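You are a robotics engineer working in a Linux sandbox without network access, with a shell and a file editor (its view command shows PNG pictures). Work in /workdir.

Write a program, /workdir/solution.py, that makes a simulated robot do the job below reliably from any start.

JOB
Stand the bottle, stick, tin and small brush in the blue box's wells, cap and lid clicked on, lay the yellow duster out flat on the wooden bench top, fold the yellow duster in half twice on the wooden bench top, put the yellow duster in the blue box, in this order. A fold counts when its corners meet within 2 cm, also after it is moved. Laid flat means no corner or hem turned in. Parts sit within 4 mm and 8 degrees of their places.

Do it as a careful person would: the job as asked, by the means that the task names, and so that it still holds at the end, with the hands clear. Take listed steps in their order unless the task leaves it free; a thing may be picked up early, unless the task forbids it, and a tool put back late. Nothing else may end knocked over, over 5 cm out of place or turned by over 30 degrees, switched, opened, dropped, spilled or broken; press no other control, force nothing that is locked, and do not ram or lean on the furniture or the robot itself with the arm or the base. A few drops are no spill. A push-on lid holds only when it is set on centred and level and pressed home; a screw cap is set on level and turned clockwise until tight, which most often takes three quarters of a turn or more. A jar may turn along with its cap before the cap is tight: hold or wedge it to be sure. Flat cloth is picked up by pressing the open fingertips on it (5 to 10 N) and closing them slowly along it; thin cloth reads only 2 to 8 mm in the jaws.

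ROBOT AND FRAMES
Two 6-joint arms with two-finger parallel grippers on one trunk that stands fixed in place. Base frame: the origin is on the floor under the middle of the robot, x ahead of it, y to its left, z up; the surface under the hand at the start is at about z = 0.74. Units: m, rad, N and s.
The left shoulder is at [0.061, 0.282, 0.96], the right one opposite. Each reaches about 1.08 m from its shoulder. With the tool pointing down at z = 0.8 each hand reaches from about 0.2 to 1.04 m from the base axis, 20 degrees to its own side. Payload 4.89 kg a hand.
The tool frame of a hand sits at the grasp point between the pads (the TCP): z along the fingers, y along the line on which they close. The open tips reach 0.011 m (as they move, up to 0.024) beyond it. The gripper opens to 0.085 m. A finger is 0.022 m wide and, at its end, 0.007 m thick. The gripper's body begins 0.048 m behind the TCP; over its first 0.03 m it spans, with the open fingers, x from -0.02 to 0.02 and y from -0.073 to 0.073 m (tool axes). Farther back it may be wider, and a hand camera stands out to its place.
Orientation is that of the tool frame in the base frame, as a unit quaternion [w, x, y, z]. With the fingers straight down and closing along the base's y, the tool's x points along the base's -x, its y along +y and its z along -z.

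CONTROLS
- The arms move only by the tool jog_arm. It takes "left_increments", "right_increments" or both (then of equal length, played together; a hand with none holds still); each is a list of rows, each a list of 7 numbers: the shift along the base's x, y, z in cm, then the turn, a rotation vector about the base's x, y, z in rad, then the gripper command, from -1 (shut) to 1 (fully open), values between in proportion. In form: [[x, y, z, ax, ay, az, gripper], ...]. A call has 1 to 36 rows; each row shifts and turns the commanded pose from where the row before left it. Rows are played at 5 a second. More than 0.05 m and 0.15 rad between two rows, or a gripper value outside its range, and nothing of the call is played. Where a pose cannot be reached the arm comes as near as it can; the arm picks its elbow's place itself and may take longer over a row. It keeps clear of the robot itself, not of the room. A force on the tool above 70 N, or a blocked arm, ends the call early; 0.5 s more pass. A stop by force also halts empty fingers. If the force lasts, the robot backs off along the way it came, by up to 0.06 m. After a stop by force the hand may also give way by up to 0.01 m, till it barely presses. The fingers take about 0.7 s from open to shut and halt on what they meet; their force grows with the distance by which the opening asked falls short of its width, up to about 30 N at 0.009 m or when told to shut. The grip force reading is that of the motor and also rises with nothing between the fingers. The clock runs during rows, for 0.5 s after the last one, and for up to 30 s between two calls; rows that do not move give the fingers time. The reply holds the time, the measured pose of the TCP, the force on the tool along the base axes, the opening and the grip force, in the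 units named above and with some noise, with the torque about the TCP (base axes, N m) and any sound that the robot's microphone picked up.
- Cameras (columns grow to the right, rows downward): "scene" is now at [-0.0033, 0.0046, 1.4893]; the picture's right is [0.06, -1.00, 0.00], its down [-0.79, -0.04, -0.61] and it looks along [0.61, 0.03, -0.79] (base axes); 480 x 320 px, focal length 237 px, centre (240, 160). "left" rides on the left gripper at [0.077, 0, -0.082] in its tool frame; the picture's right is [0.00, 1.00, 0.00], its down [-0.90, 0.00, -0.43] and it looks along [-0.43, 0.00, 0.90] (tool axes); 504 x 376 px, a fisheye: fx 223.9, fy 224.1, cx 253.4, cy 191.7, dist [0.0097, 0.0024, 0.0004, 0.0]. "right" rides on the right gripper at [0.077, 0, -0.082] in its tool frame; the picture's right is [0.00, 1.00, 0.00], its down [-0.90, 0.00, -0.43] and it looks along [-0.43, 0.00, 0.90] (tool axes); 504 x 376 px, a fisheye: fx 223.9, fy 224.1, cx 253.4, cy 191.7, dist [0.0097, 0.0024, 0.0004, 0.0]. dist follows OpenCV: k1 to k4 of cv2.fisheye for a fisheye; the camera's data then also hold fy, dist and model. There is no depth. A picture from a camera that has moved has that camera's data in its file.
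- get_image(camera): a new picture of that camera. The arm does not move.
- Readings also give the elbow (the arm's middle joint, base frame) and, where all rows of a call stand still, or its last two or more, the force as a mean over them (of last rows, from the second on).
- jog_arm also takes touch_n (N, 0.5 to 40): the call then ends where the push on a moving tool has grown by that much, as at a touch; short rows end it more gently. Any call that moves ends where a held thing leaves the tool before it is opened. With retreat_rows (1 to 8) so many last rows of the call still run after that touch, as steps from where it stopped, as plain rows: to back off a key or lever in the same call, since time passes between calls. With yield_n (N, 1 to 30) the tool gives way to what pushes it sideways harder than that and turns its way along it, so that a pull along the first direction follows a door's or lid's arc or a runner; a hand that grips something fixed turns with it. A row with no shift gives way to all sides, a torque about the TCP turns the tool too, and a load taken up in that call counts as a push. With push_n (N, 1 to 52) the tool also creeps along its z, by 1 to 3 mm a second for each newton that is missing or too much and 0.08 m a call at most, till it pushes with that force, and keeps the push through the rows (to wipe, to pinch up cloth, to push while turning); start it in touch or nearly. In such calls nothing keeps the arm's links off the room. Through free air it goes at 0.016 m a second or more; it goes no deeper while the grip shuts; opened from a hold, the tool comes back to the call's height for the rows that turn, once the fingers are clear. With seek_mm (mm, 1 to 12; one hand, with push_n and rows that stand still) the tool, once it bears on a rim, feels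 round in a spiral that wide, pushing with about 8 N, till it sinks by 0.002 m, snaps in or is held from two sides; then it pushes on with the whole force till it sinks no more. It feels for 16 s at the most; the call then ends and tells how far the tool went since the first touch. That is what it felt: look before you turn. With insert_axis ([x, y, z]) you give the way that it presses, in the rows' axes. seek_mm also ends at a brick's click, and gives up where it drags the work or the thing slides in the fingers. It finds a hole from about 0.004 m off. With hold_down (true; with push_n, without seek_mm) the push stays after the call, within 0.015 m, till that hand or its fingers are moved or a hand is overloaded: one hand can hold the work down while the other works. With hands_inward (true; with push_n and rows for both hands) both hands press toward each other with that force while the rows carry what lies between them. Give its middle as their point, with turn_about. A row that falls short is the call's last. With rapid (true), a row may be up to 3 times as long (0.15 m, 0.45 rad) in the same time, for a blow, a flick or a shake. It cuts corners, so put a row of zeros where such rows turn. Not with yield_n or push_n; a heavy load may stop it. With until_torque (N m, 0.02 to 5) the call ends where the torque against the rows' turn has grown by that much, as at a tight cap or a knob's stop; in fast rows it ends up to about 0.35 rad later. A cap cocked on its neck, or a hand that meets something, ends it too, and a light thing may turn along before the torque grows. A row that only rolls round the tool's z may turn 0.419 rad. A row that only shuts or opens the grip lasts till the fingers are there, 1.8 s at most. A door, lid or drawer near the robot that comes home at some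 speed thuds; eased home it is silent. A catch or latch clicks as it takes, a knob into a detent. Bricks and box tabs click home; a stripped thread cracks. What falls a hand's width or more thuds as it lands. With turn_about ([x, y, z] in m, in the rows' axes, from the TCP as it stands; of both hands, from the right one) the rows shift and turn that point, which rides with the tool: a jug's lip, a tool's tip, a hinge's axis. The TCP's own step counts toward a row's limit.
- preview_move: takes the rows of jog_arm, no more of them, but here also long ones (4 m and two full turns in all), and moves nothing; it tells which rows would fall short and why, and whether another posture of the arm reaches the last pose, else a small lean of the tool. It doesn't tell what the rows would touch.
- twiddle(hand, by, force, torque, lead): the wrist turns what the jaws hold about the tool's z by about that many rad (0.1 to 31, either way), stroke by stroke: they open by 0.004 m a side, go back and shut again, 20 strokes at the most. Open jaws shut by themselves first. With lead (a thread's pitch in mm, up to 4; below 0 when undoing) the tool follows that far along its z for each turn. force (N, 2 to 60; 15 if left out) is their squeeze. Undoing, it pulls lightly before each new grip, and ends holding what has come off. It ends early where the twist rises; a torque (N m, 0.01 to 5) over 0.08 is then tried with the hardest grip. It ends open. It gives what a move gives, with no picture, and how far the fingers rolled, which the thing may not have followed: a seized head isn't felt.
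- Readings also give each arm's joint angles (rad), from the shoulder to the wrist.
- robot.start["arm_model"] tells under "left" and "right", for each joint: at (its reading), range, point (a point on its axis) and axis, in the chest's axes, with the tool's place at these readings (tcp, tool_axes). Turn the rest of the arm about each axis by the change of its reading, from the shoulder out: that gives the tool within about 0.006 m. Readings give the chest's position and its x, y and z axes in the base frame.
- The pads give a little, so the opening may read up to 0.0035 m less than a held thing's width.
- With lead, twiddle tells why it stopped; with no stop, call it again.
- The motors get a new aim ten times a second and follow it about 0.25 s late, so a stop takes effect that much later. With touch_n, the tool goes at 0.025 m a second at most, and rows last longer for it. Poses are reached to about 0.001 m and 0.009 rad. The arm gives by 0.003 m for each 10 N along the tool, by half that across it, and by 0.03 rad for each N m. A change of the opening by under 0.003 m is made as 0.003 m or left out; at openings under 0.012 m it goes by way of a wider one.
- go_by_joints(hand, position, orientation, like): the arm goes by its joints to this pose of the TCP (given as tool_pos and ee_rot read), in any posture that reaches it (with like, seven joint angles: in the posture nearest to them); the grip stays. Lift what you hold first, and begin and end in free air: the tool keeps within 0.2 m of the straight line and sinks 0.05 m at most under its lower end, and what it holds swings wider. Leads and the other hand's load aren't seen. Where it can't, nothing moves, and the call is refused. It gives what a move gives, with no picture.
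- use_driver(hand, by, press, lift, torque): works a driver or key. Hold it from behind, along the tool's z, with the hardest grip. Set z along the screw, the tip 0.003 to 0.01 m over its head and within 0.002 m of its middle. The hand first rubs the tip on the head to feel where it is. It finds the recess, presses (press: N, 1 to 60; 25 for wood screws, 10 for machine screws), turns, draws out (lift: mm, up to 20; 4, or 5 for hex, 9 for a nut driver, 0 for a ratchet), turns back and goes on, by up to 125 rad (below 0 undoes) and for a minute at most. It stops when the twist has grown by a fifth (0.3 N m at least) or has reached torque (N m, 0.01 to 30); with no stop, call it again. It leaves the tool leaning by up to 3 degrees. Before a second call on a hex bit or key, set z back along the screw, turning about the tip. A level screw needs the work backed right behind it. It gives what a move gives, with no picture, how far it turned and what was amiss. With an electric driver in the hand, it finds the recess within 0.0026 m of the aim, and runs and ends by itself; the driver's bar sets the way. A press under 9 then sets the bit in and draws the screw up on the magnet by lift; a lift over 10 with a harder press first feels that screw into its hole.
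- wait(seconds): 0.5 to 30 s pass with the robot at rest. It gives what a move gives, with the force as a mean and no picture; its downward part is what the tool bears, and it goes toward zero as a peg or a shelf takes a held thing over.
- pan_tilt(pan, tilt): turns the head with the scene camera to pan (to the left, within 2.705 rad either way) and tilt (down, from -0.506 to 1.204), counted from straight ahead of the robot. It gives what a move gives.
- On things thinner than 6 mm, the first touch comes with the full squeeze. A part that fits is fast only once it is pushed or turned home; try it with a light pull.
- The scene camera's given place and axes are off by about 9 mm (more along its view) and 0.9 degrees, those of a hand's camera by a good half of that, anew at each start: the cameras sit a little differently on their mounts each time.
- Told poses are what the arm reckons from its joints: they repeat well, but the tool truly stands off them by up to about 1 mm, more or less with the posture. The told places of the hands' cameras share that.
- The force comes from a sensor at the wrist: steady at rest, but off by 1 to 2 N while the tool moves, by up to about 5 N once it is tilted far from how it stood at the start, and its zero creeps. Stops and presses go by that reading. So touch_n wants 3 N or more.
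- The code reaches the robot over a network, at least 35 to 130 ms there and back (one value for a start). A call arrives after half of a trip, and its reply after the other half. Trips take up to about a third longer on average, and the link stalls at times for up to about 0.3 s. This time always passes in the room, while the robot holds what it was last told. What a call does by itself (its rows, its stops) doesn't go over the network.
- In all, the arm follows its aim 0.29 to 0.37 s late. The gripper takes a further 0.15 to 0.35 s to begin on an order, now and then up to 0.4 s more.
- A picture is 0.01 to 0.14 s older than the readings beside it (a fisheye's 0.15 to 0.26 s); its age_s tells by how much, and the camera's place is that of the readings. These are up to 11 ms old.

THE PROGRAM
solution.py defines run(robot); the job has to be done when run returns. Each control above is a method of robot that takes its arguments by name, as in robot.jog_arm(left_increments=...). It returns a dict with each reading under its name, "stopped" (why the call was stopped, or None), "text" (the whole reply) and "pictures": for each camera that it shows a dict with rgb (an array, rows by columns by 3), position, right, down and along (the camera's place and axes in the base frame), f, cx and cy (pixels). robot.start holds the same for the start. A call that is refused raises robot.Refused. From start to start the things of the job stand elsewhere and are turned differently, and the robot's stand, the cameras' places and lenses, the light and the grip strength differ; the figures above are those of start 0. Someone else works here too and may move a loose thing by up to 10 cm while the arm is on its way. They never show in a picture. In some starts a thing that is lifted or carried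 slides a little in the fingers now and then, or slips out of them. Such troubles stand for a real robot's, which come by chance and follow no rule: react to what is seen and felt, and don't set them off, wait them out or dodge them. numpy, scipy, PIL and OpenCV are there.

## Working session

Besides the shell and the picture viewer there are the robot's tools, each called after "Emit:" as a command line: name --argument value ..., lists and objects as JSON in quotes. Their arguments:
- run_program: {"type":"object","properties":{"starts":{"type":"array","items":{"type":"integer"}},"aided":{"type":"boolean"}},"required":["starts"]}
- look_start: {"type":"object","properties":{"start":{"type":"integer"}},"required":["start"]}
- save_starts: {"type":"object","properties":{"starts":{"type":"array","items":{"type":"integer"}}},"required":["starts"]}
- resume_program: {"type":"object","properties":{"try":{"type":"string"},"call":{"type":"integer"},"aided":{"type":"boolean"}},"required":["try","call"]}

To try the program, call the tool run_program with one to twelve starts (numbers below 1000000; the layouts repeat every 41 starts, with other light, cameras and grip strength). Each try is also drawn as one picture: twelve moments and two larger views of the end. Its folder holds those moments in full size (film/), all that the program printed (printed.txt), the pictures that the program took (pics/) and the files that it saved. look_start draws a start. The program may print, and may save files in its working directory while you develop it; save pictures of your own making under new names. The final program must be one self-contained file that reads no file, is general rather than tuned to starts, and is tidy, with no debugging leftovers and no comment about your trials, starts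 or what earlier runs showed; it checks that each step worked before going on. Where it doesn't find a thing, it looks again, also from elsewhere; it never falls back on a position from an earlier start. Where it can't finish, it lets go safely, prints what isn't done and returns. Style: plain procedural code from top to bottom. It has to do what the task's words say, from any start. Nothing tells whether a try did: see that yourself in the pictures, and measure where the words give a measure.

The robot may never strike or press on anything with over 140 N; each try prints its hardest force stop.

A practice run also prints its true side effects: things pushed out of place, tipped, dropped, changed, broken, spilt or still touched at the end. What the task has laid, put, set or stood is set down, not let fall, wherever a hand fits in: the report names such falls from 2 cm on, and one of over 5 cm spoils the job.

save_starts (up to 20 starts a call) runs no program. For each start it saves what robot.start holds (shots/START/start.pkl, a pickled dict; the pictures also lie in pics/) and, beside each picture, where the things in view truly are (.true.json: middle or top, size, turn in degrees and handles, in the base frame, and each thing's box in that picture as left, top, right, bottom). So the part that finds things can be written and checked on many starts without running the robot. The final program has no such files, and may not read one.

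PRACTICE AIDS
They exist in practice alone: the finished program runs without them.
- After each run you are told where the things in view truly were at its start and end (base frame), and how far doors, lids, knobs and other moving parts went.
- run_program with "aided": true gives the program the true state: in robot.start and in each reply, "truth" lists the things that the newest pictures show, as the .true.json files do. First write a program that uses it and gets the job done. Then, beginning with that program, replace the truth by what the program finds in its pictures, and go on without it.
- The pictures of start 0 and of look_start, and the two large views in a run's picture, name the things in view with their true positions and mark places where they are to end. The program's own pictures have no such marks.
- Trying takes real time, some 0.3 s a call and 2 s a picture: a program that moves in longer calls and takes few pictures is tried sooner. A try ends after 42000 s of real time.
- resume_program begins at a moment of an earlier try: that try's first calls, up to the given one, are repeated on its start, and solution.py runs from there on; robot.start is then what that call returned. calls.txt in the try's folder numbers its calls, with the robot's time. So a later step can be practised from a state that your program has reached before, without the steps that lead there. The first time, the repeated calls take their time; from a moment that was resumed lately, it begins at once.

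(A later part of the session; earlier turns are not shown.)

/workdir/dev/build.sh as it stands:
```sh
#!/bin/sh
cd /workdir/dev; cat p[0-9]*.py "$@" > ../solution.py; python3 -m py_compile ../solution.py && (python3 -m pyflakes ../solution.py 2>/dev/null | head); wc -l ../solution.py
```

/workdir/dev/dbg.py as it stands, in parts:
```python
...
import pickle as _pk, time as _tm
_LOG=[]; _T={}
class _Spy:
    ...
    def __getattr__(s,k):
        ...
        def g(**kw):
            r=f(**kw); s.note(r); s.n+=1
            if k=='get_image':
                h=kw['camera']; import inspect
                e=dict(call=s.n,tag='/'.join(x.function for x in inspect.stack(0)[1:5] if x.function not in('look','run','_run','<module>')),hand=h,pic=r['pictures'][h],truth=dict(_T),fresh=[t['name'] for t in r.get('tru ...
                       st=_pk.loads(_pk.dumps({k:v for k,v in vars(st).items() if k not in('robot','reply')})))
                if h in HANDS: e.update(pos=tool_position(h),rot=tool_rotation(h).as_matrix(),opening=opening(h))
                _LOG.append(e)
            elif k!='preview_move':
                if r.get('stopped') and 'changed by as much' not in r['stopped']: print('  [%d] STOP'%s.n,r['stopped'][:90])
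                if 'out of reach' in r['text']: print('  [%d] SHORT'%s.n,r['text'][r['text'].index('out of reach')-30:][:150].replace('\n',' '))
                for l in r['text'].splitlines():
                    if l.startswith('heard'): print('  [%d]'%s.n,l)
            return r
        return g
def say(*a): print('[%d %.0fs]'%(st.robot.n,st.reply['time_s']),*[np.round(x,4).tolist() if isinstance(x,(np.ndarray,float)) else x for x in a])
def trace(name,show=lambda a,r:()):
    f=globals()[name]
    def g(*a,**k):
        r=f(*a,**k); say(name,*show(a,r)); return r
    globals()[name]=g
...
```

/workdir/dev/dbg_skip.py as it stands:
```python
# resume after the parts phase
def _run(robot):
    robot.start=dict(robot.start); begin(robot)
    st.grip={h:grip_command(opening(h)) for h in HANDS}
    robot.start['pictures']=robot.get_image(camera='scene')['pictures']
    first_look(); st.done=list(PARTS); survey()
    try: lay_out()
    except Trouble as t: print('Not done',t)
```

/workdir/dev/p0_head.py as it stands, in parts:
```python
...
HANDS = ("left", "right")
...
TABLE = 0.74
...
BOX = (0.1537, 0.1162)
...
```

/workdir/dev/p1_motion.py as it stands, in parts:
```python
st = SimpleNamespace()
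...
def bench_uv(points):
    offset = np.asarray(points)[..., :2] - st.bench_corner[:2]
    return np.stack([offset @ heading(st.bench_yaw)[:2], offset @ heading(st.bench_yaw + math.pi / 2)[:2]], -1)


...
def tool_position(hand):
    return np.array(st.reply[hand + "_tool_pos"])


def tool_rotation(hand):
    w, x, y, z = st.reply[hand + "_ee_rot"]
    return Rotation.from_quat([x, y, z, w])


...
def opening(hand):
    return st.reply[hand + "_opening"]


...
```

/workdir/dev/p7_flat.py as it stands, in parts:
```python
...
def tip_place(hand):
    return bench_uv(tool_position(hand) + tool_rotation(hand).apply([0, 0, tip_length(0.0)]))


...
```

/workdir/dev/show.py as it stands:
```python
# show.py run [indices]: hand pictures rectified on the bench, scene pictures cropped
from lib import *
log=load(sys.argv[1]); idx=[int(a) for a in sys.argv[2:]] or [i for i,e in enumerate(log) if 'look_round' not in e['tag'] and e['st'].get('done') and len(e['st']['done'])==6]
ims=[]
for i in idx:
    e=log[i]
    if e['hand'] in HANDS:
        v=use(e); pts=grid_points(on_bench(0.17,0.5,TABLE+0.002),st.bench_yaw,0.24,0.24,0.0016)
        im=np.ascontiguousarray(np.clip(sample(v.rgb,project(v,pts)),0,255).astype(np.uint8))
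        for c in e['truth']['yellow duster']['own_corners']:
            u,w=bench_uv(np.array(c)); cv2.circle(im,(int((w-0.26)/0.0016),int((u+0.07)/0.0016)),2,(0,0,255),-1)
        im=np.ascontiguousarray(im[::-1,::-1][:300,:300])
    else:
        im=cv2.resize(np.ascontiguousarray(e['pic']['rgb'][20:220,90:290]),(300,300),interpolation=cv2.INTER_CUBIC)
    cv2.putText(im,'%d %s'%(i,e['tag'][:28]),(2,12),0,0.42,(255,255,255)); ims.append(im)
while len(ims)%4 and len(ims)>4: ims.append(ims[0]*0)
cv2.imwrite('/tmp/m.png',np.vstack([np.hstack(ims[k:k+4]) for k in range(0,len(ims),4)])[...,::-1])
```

Emit:
run_program --starts '[39,18,1,2,0,13]' --aided true

```text
start 39: the program ran to its end; ended at 11 s after 66 calls; force stops 0; side effects: none; picture: runs/043_start39/film.png
truly, at the start (base frame, m): cleaner bottle middle [0.828, -0.15, 0.79], turned -136.0 degrees; filler stick middle [0.918, -0.148, 0.769], turned 134.0 degrees; wax tin middle [0.727, -0.044, 0.759], turned -52.0 degrees; seam brush middle [0.983, -0.078, 0.757], turned -44.0 degrees; bottle cap middle [0.654, 0.14, 0.753], turned 6.0 degrees; tin lid middle [0.864, -0.076, 0.745], turned 19.0 degrees; yellow duster middle [0.737, 0.069, 0.758], its own corners [[0.76, 0.125, 0.75], [0.832, 0.111, 0.744], [0.665, 0.01, 0.741], [0.64, 0.072, 0.741]], 26% lying open; wooden bench top top [1.135, -0.378, 0.74], turned -45.0 degrees; blue box top [0.542, -0.118, 0.744], turned -45.0 degrees; green tray middle [0.707, -0.396, 0.752], turned -45.0 degrees; care kit box middle [0.569, -0.145, 0.756], turned -45.0 degrees
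truly, at the end (base frame, m): cleaner bottle middle [0.828, -0.15, 0.79], turned -136.0 degrees; filler stick middle [0.918, -0.148, 0.769], turned 134.0 degrees; wax tin middle [0.727, -0.044, 0.759], turned -52.0 degrees; seam brush middle [0.983, -0.078, 0.757], turned -44.0 degrees; bottle cap middle [0.654, 0.14, 0.753], turned 6.0 degrees; tin lid middle [0.864, -0.076, 0.745], turned 19.0 degrees; yellow duster middle [0.737, 0.069, 0.758], its own corners [[0.76, 0.125, 0.75], [0.832, 0.111, 0.744], [0.665, 0.01, 0.741], [0.64, 0.072, 0.741]], 26% lying open; wooden bench top top [1.135, -0.378, 0.74], turned -45.0 degrees; blue box top [0.542, -0.118, 0.744], turned -45.0 degrees; care kit box middle [0.569, -0.145, 0.756], turned -45.0 degrees
[-0.57  0.2 ]
F1 xooooooo xooooooo xooooooo xooooooo 
F2 oooooooo Aooooooo AAoooooo Aooooooo 
right hand would fall short: row 2 (row 2: the arm would meet the robot's body; short by 0.053 m and 0.0 rad; another posture of the arm reaches the last pose)

start 18: the program ran to its end; ended at 11 s after 66 calls; force stops 0; side effects: none; picture: runs/043_start18/film.png
truly, at the start (base frame, m): cleaner bottle middle [0.601, 0.134, 0.79], turned -35.0 degrees; filler stick middle [0.926, -0.094, 0.769], turned -58.0 degrees; wax tin middle [0.827, -0.173, 0.759], turned 163.0 degrees; seam brush middle [0.911, 0.081, 0.757], turned 27.0 degrees; bottle cap middle [0.652, 0.091, 0.753], turned -45.0 degrees; tin lid middle [0.74, 0.013, 0.745], turned -54.0 degrees; yellow duster middle [0.738, 0.14, 0.758], its own corners [[0.76, 0.196, 0.75], [0.832, 0.182, 0.745], [0.666, 0.078, 0.741], [0.641, 0.142, 0.741]], 26% lying open; wooden bench top top [1.135, -0.307, 0.74], turned -45.0 degrees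; blue box top [0.542, -0.047, 0.744], turned -45.0 degrees; green tray middle [0.707, -0.325, 0.752], turned -45.0 degrees; care kit box middle [0.569, -0.074, 0.756], turned -45.0 degrees
truly, at the end (base frame, m): cleaner bottle middle [0.601, 0.134, 0.79], turned -35.0 degrees; filler stick middle [0.926, -0.094, 0.769], turned -58.0 degrees; wax tin middle [0.827, -0.173, 0.759], turned 163.0 degrees; seam brush middle [0.911, 0.081, 0.757], turned 27.0 degrees; bottle cap middle [0.652, 0.091, 0.753], turned -45.0 degrees; tin lid middle [0.74, 0.013, 0.745], turned -54.0 degrees; yellow duster middle [0.738, 0.14, 0.758], its own corners [[0.76, 0.196, 0.75], [0.832, 0.182, 0.745], [0.666, 0.078, 0.741], [0.641, 0.142, 0.741]], 26% lying open; wooden bench top top [1.135, -0.307, 0.74], turned -45.0 degrees; blue box top [0.542, -0.047, 0.744], turned -45.0 degrees; care kit box middle [0.569, -0.074, 0.756], turned -45.0 degrees
[-0.52  0.15]
F1 xooooooo xooooooo xooooooo xooooooo 
F2 xxoooooo Axoooooo AAoAoooo Axoooooo 
right hand would fall short: row 1, 2 (row 1: joint 3 at its end (1 is at the shoulder); short by 0.005 m and 0.017 rad; another posture of the arm reaches the last pose)

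start 1: the program ran to its end; ended at 14 s after 66 calls; force stops 0; side effects: none; picture: runs/043_start1/film.png
truly, at the start (base frame, m): cleaner bottle middle [0.847, -0.181, 0.79], turned -179.0 degrees; filler stick middle [0.767, -0.067, 0.769], turned 86.0 degrees; wax tin middle [0.643, -0.044, 0.759], turned -47.0 degrees; seam brush middle [0.768, -0.149, 0.757], turned 54.0 degrees; bottle cap middle [0.836, -0.016, 0.753], turned -96.0 degrees; tin lid middle [0.72, -0.106, 0.745], turned -52.0 degrees; yellow duster middle [0.666, 0.069, 0.758], its own corners [[0.689, 0.125, 0.75], [0.762, 0.111, 0.744], [0.594, 0.008, 0.741], [0.57, 0.071, 0.741]], 25% lying open; wooden bench top top [1.064, -0.378, 0.74], turned -45.0 degrees; blue box top [0.471, -0.118, 0.744], turned -45.0 degrees; green tray middle [0.636, -0.396, 0.752], turned -45.0 degrees; care kit box middle [0.499, -0.145, 0.756], turned -45.0 degrees
truly, at the end (base frame, m): cleaner bottle middle [0.847, -0.181, 0.79], turned -179.0 degrees; filler stick middle [0.767, -0.067, 0.769], turned 86.0 degrees; wax tin middle [0.643, -0.044, 0.759], turned -47.0 degrees; seam brush middle [0.768, -0.149, 0.757], turned 54.0 degrees; bottle cap middle [0.836, -0.016, 0.753], turned -96.0 degrees; tin lid middle [0.72, -0.106, 0.745], turned -52.0 degrees; yellow duster middle [0.666, 0.069, 0.758], its own corners [[0.689, 0.125, 0.75], [0.762, 0.111, 0.744], [0.594, 0.008, 0.741], [0.57, 0.071, 0.741]], 25% lying open; wooden bench top top [1.064, -0.378, 0.74], turned -45.0 degrees; blue box top [0.471, -0.118, 0.744], turned -45.0 degrees; care kit box middle [0.499, -0.145, 0.756], turned -45.0 degrees
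[-0.52  0.25]
F1 xooooooo xooooooo xooooooo xooooooo 
F2 oooooooo Aooooooo AAoAoooo Aooooooo 
right hand would fall short: row 1, 2, 3 (row 1: the arm would meet the robot's body; short by 0.01 m and 0.052 rad; no clear posture reaches the last pose from here; it does with the tool turned by [0.07, 0.192, -0.175] rad about the base axes)

start 2: the program ran to its end; ended at 14 s after 66 calls; force stops 0; side effects: none; picture: runs/043_start2/film.png
truly, at the start (base frame, m): cleaner bottle middle [0.597, 0.216, 0.79], turned -53.0 degrees; filler stick middle [0.89, 0.126, 0.769], turned -162.0 degrees; wax tin middle [0.71, 0.031, 0.759], turned -15.0 degrees; seam brush middle [0.829, -0.189, 0.757], turned 104.0 degrees; bottle cap middle [0.617, 0.126, 0.753], turned -45.0 degrees; tin lid middle [0.919, 0.04, 0.745], turned 136.0 degrees; yellow duster middle [0.703, 0.175, 0.758], its own corners [[0.724, 0.231, 0.75], [0.797, 0.217, 0.745], [0.631, 0.114, 0.741], [0.606, 0.177, 0.741]], 26% lying open; wooden bench top top [1.1, -0.272, 0.74], turned -45.0 degrees; blue box top [0.507, -0.012, 0.744], turned -45.0 degrees; care kit box middle [0.534, -0.039, 0.756], turned -45.0 degrees; green tray middle [0.672, -0.29, 0.752], turned -45.0 degrees
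truly, at the end (base frame, m): cleaner bottle middle [0.597, 0.216, 0.79], turned -53.0 degrees; filler stick middle [0.89, 0.126, 0.769], turned -162.0 degrees; wax tin middle [0.71, 0.031, 0.759], turned -15.0 degrees; seam brush middle [0.829, -0.189, 0.757], turned 104.0 degrees; bottle cap middle [0.617, 0.126, 0.753], turned -45.0 degrees; tin lid middle [0.919, 0.04, 0.745], turned 136.0 degrees; yellow duster middle [0.703, 0.175, 0.758], its own corners [[0.724, 0.231, 0.75], [0.797, 0.217, 0.745], [0.631, 0.114, 0.741], [0.606, 0.177, 0.741]], 26% lying open; wooden bench top top [1.1, -0.272, 0.74], turned -45.0 degrees; blue box top [0.507, -0.012, 0.744], turned -45.0 degrees; care kit box middle [0.534, -0.039, 0.756], turned -45.0 degrees
[-0.47  0.15]
F1 xooooooo xooooooo xooooooo xxxxxxxx 
F2 Axxooooo AAxAoooo AAAAAooo AAAxxAxx 
left hand would fall short: row 1, 2 (row 1: joint 6 at its end (1 is at the shoulder); short by 0.044 m and 0.262 rad; no clear posture reaches the last pose from here; it does with the tool turned by [0.052, -0.087, 0.244] rad about the base axes)

start 0: the program ran to its end; ended at 12 s after 66 calls; force stops 0; side effects: none; picture: runs/043_start0/film.png
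truly, at the start (base frame, m): cleaner bottle middle [0.538, 0.165, 0.79], turned -14.0 degrees; filler stick middle [0.855, -0.075, 0.769], turned 116.0 degrees; wax tin middle [0.64, 0.012, 0.759], turned -47.0 degrees; seam brush middle [0.957, 0.1, 0.757], turned 68.0 degrees; bottle cap middle [0.581, 0.09, 0.753], turned -45.0 degrees; tin lid middle [0.828, 0.036, 0.745], turned -30.0 degrees; yellow duster middle [0.667, 0.14, 0.759], its own corners [[0.689, 0.196, 0.75], [0.762, 0.181, 0.745], [0.595, 0.08, 0.741], [0.57, 0.142, 0.741]], 26% lying open; wooden bench top top [1.064, -0.308, 0.74], turned -45.0 degrees; blue box top [0.471, -0.047, 0.744], turned -45.0 degrees; green tray middle [0.636, -0.325, 0.752], turned -45.0 degrees; care kit box middle [0.499, -0.074, 0.756], turned -45.0 degrees
truly, at the end (base frame, m): cleaner bottle middle [0.538, 0.165, 0.79], turned -14.0 degrees; filler stick middle [0.855, -0.075, 0.769], turned 116.0 degrees; wax tin middle [0.64, 0.012, 0.759], turned -47.0 degrees; seam brush middle [0.957, 0.1, 0.757], turned 68.0 degrees; bottle cap middle [0.581, 0.09, 0.753], turned -45.0 degrees; tin lid middle [0.828, 0.036, 0.745], turned -30.0 degrees; yellow duster middle [0.667, 0.14, 0.759], its own corners [[0.689, 0.196, 0.75], [0.762, 0.181, 0.745], [0.595, 0.08, 0.741], [0.57, 0.142, 0.741]], 26% lying open; wooden bench top top [1.064, -0.308, 0.74], turned -45.0 degrees; blue box top [0.471, -0.047, 0.744], turned -45.0 degrees; care kit box middle [0.499, -0.074, 0.756], turned -45.0 degrees
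[-0.47  0.2 ]
F1 AoooooAo AooAooAo Aooooooo xxxxxxAx 
F2 oooooooo AooAoooo AAoAAooo AAAxxxxx 
left hand would fall short: row 1, 2 (row 1: joint 6 at its end (1 is at the shoulder); short by 0.025 m and 0.14 rad; another posture of the arm reaches the last pose)

start 13: the program ran to its end; ended at 13 s after 66 calls; force stops 0; side effects: none; picture: runs/043_start13/film.png
truly, at the start (base frame, m): cleaner bottle middle [0.48, 0.116, 0.79], turned -97.0 degrees; filler stick middle [0.649, -0.08, 0.769], turned 32.0 degrees; wax tin middle [0.769, 0.101, 0.759], turned 51.0 degrees; seam brush middle [0.683, -0.026, 0.757], turned 1.0 degrees; bottle cap middle [0.552, 0.162, 0.753], turned -112.0 degrees; tin lid middle [0.771, -0.266, 0.745], turned -127.0 degrees; yellow duster middle [0.631, 0.104, 0.757], its own corners [[0.654, 0.16, 0.75], [0.726, 0.146, 0.744], [0.559, 0.045, 0.741], [0.534, 0.107, 0.741]], 26% lying open; wooden bench top top [1.029, -0.343, 0.74], turned -45.0 degrees; blue box top [0.436, -0.082, 0.744], turned -45.0 degrees; green tray middle [0.601, -0.361, 0.752], turned -45.0 degrees; care kit box middle [0.463, -0.11, 0.756], turned -45.0 degrees
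truly, at the end (base frame, m): cleaner bottle middle [0.48, 0.116, 0.79], turned -97.0 degrees; filler stick middle [0.649, -0.08, 0.769], turned 32.0 degrees; wax tin middle [0.769, 0.101, 0.759], turned 51.0 degrees; seam brush middle [0.683, -0.026, 0.757], turned 1.0 degrees; bottle cap middle [0.552, 0.162, 0.753], turned -112.0 degrees; tin lid middle [0.771, -0.266, 0.745], turned -127.0 degrees; yellow duster middle [0.631, 0.104, 0.757], its own corners [[0.654, 0.16, 0.75], [0.726, 0.146, 0.744], [0.559, 0.045, 0.741], [0.534, 0.107, 0.741]], 26% lying open; wooden bench top top [1.029, -0.343, 0.74], turned -45.0 degrees; blue box top [0.436, -0.082, 0.744], turned -45.0 degrees; care kit box middle [0.463, -0.11, 0.756], turned -45.0 degrees
[-0.47  0.25]
F1 AAoAAAAo oooAoAAA AAoAAoAA AxxAAxAA 
F2 AoooAoAo AooAooAo AAoAoooo AAxxxxAx 
left hand would fall short: row 1 (row 1: joint 6 at its end (1 is at the shoulder); short by 0.009 m and 0.052 rad; another posture of the arm reaches the last pose)
```

```bash
cd /workdir/dev; python3 - <<'E'
import re
s=open('p0_head.py').read()
s=re.sub(r"CLAMPS = .*\n","""CLAMPS = (((1.15, 0.0), (1.0, 0.0)), ((1.3, 0.0), (1.15, 0.25)), ((1.3, 0.0), (1.0, 0.25)),
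          ((1.15, 0.0), (0.85, 0.25)), ((1.3, 0.0), (0.9, 0.45)), ((1.0, 0.0), (0.85, 0.0)))
""",s)
open('p0_head.py','w').write(s)
s=open('dbg.py').read()
s=s.replace("def say(*a): print('[%d %.0fs]'%(st.robot.n,st.reply['time_s']),*[np.round(x,4).tolist() if isinstance(x,(np.ndarray,float)) else x for x in a])",
"def say(*a): print('[%d %.0fs p%d]'%(st.robot.n,st.reply['time_s'],len(_LOG)-1),*[np.round(x,4).tolist() if isinstance(x,(np.ndarray,float)) else x for x in a],file=_F,flush=True)")
s=s.replace("_LOG=[]; _T={}","_LOG=[]; _T={}; _F=open('say.txt','w')\n_print=print\ndef print(*a,**k):\n    _print(*a,**k)\n    if not k: _print(*a,file=_F,flush=True)")
s=s.replace("if l.startswith('heard'): print('  [%d]'%s.n,l)","if l.startswith('heard') and 'snap' not in l: print('  [%d]'%s.n,l)")
s=s.replace("r['text'][r['text'].index('out of reach')-30:][:150]","r['text'][r['text'].index('out of reach')-11:][:170].replace(', approached as far as the arm can','')")
open('dbg.py','w').write(s)
E
cat > dbg_cloth.py <<'E'
def _mm(p): return ' '.join('%.0f'%(1000*x) for x in p)
def _C(): return np.array([[*bench_uv(np.array(c)),c[2]-TABLE] for c in _T['yellow duster']['own_corners']])
def _cs(tag='',cam='scene'):
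    for c in ([cam] if isinstance(cam,str) else cam or []): st.robot.get_image(camera=c)
    d=_T.get('yellow duster')
    if d: say(tag,' | '.join(_mm(c) for c in _C()),'open',d['lies_open'])
def _tips(): return 'tips '+' / '.join(_mm([*tip_place(h),(tool_position(h)+tool_rotation(h).apply([0,0,0.0236]))[2]-TABLE])+' op %.1f F %s'%(1000*opening(h),np.round(st.reply[h+'_ft_force']).astype(int).tolist()) for h in HANDS)
def after(name,cam='scene',show=lambda a,r:''):
    f=globals()[name]
    def g(*a,**k):
        r=f(*a,**k); _cs('%s %s'%(name,show(a,r)),cam); return r
    globals()[name]=g
def before(name,cam='scene',show=lambda a:''):
    f=globals()[name]
    def g(*a,**k):
        _cs('pre-%s %s'%(name,show(a)),cam); return f(*a,**k)
    globals()[name]=g
after('see_duster',None)
trace('shape_of',lambda a,r:('sides',_mm(r.sides),'yaw %.1f'%math.degrees(r.yaw),'gap %.0f'%(1000*r.gap),'near',*[_mm(r.near[h])+',' for h in HANDS],'far',*[_mm(r.far[h])+',' for h in HANDS]))
trace('pinch',lambda a,r:(a[0],_mm(bench_uv(a[1])),round(a[2]-st.bench_yaw,2),'op',opening(a[0])))
after('lift_and_stretch','scene',lambda a,r:'%.3f'%r)
after('clamp_edge',HANDS,lambda a,r:'%s '%[round(float(np.linalg.norm(r[h][1])),2) for h in HANDS]+_tips())
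before('release_edge',HANDS,lambda a:_tips())
def _spread():
    C=_C(); return round(1000*max(np.linalg.norm(a-b) for a in C for b in C))
_pb=put_in_box
def put_in_box(*a):
    r=_pb(*a); print('IN BOX spread',_spread()); return r
E
./build.sh dbg.py dbg_cloth.py
```

```text
1575 ../solution.py
```

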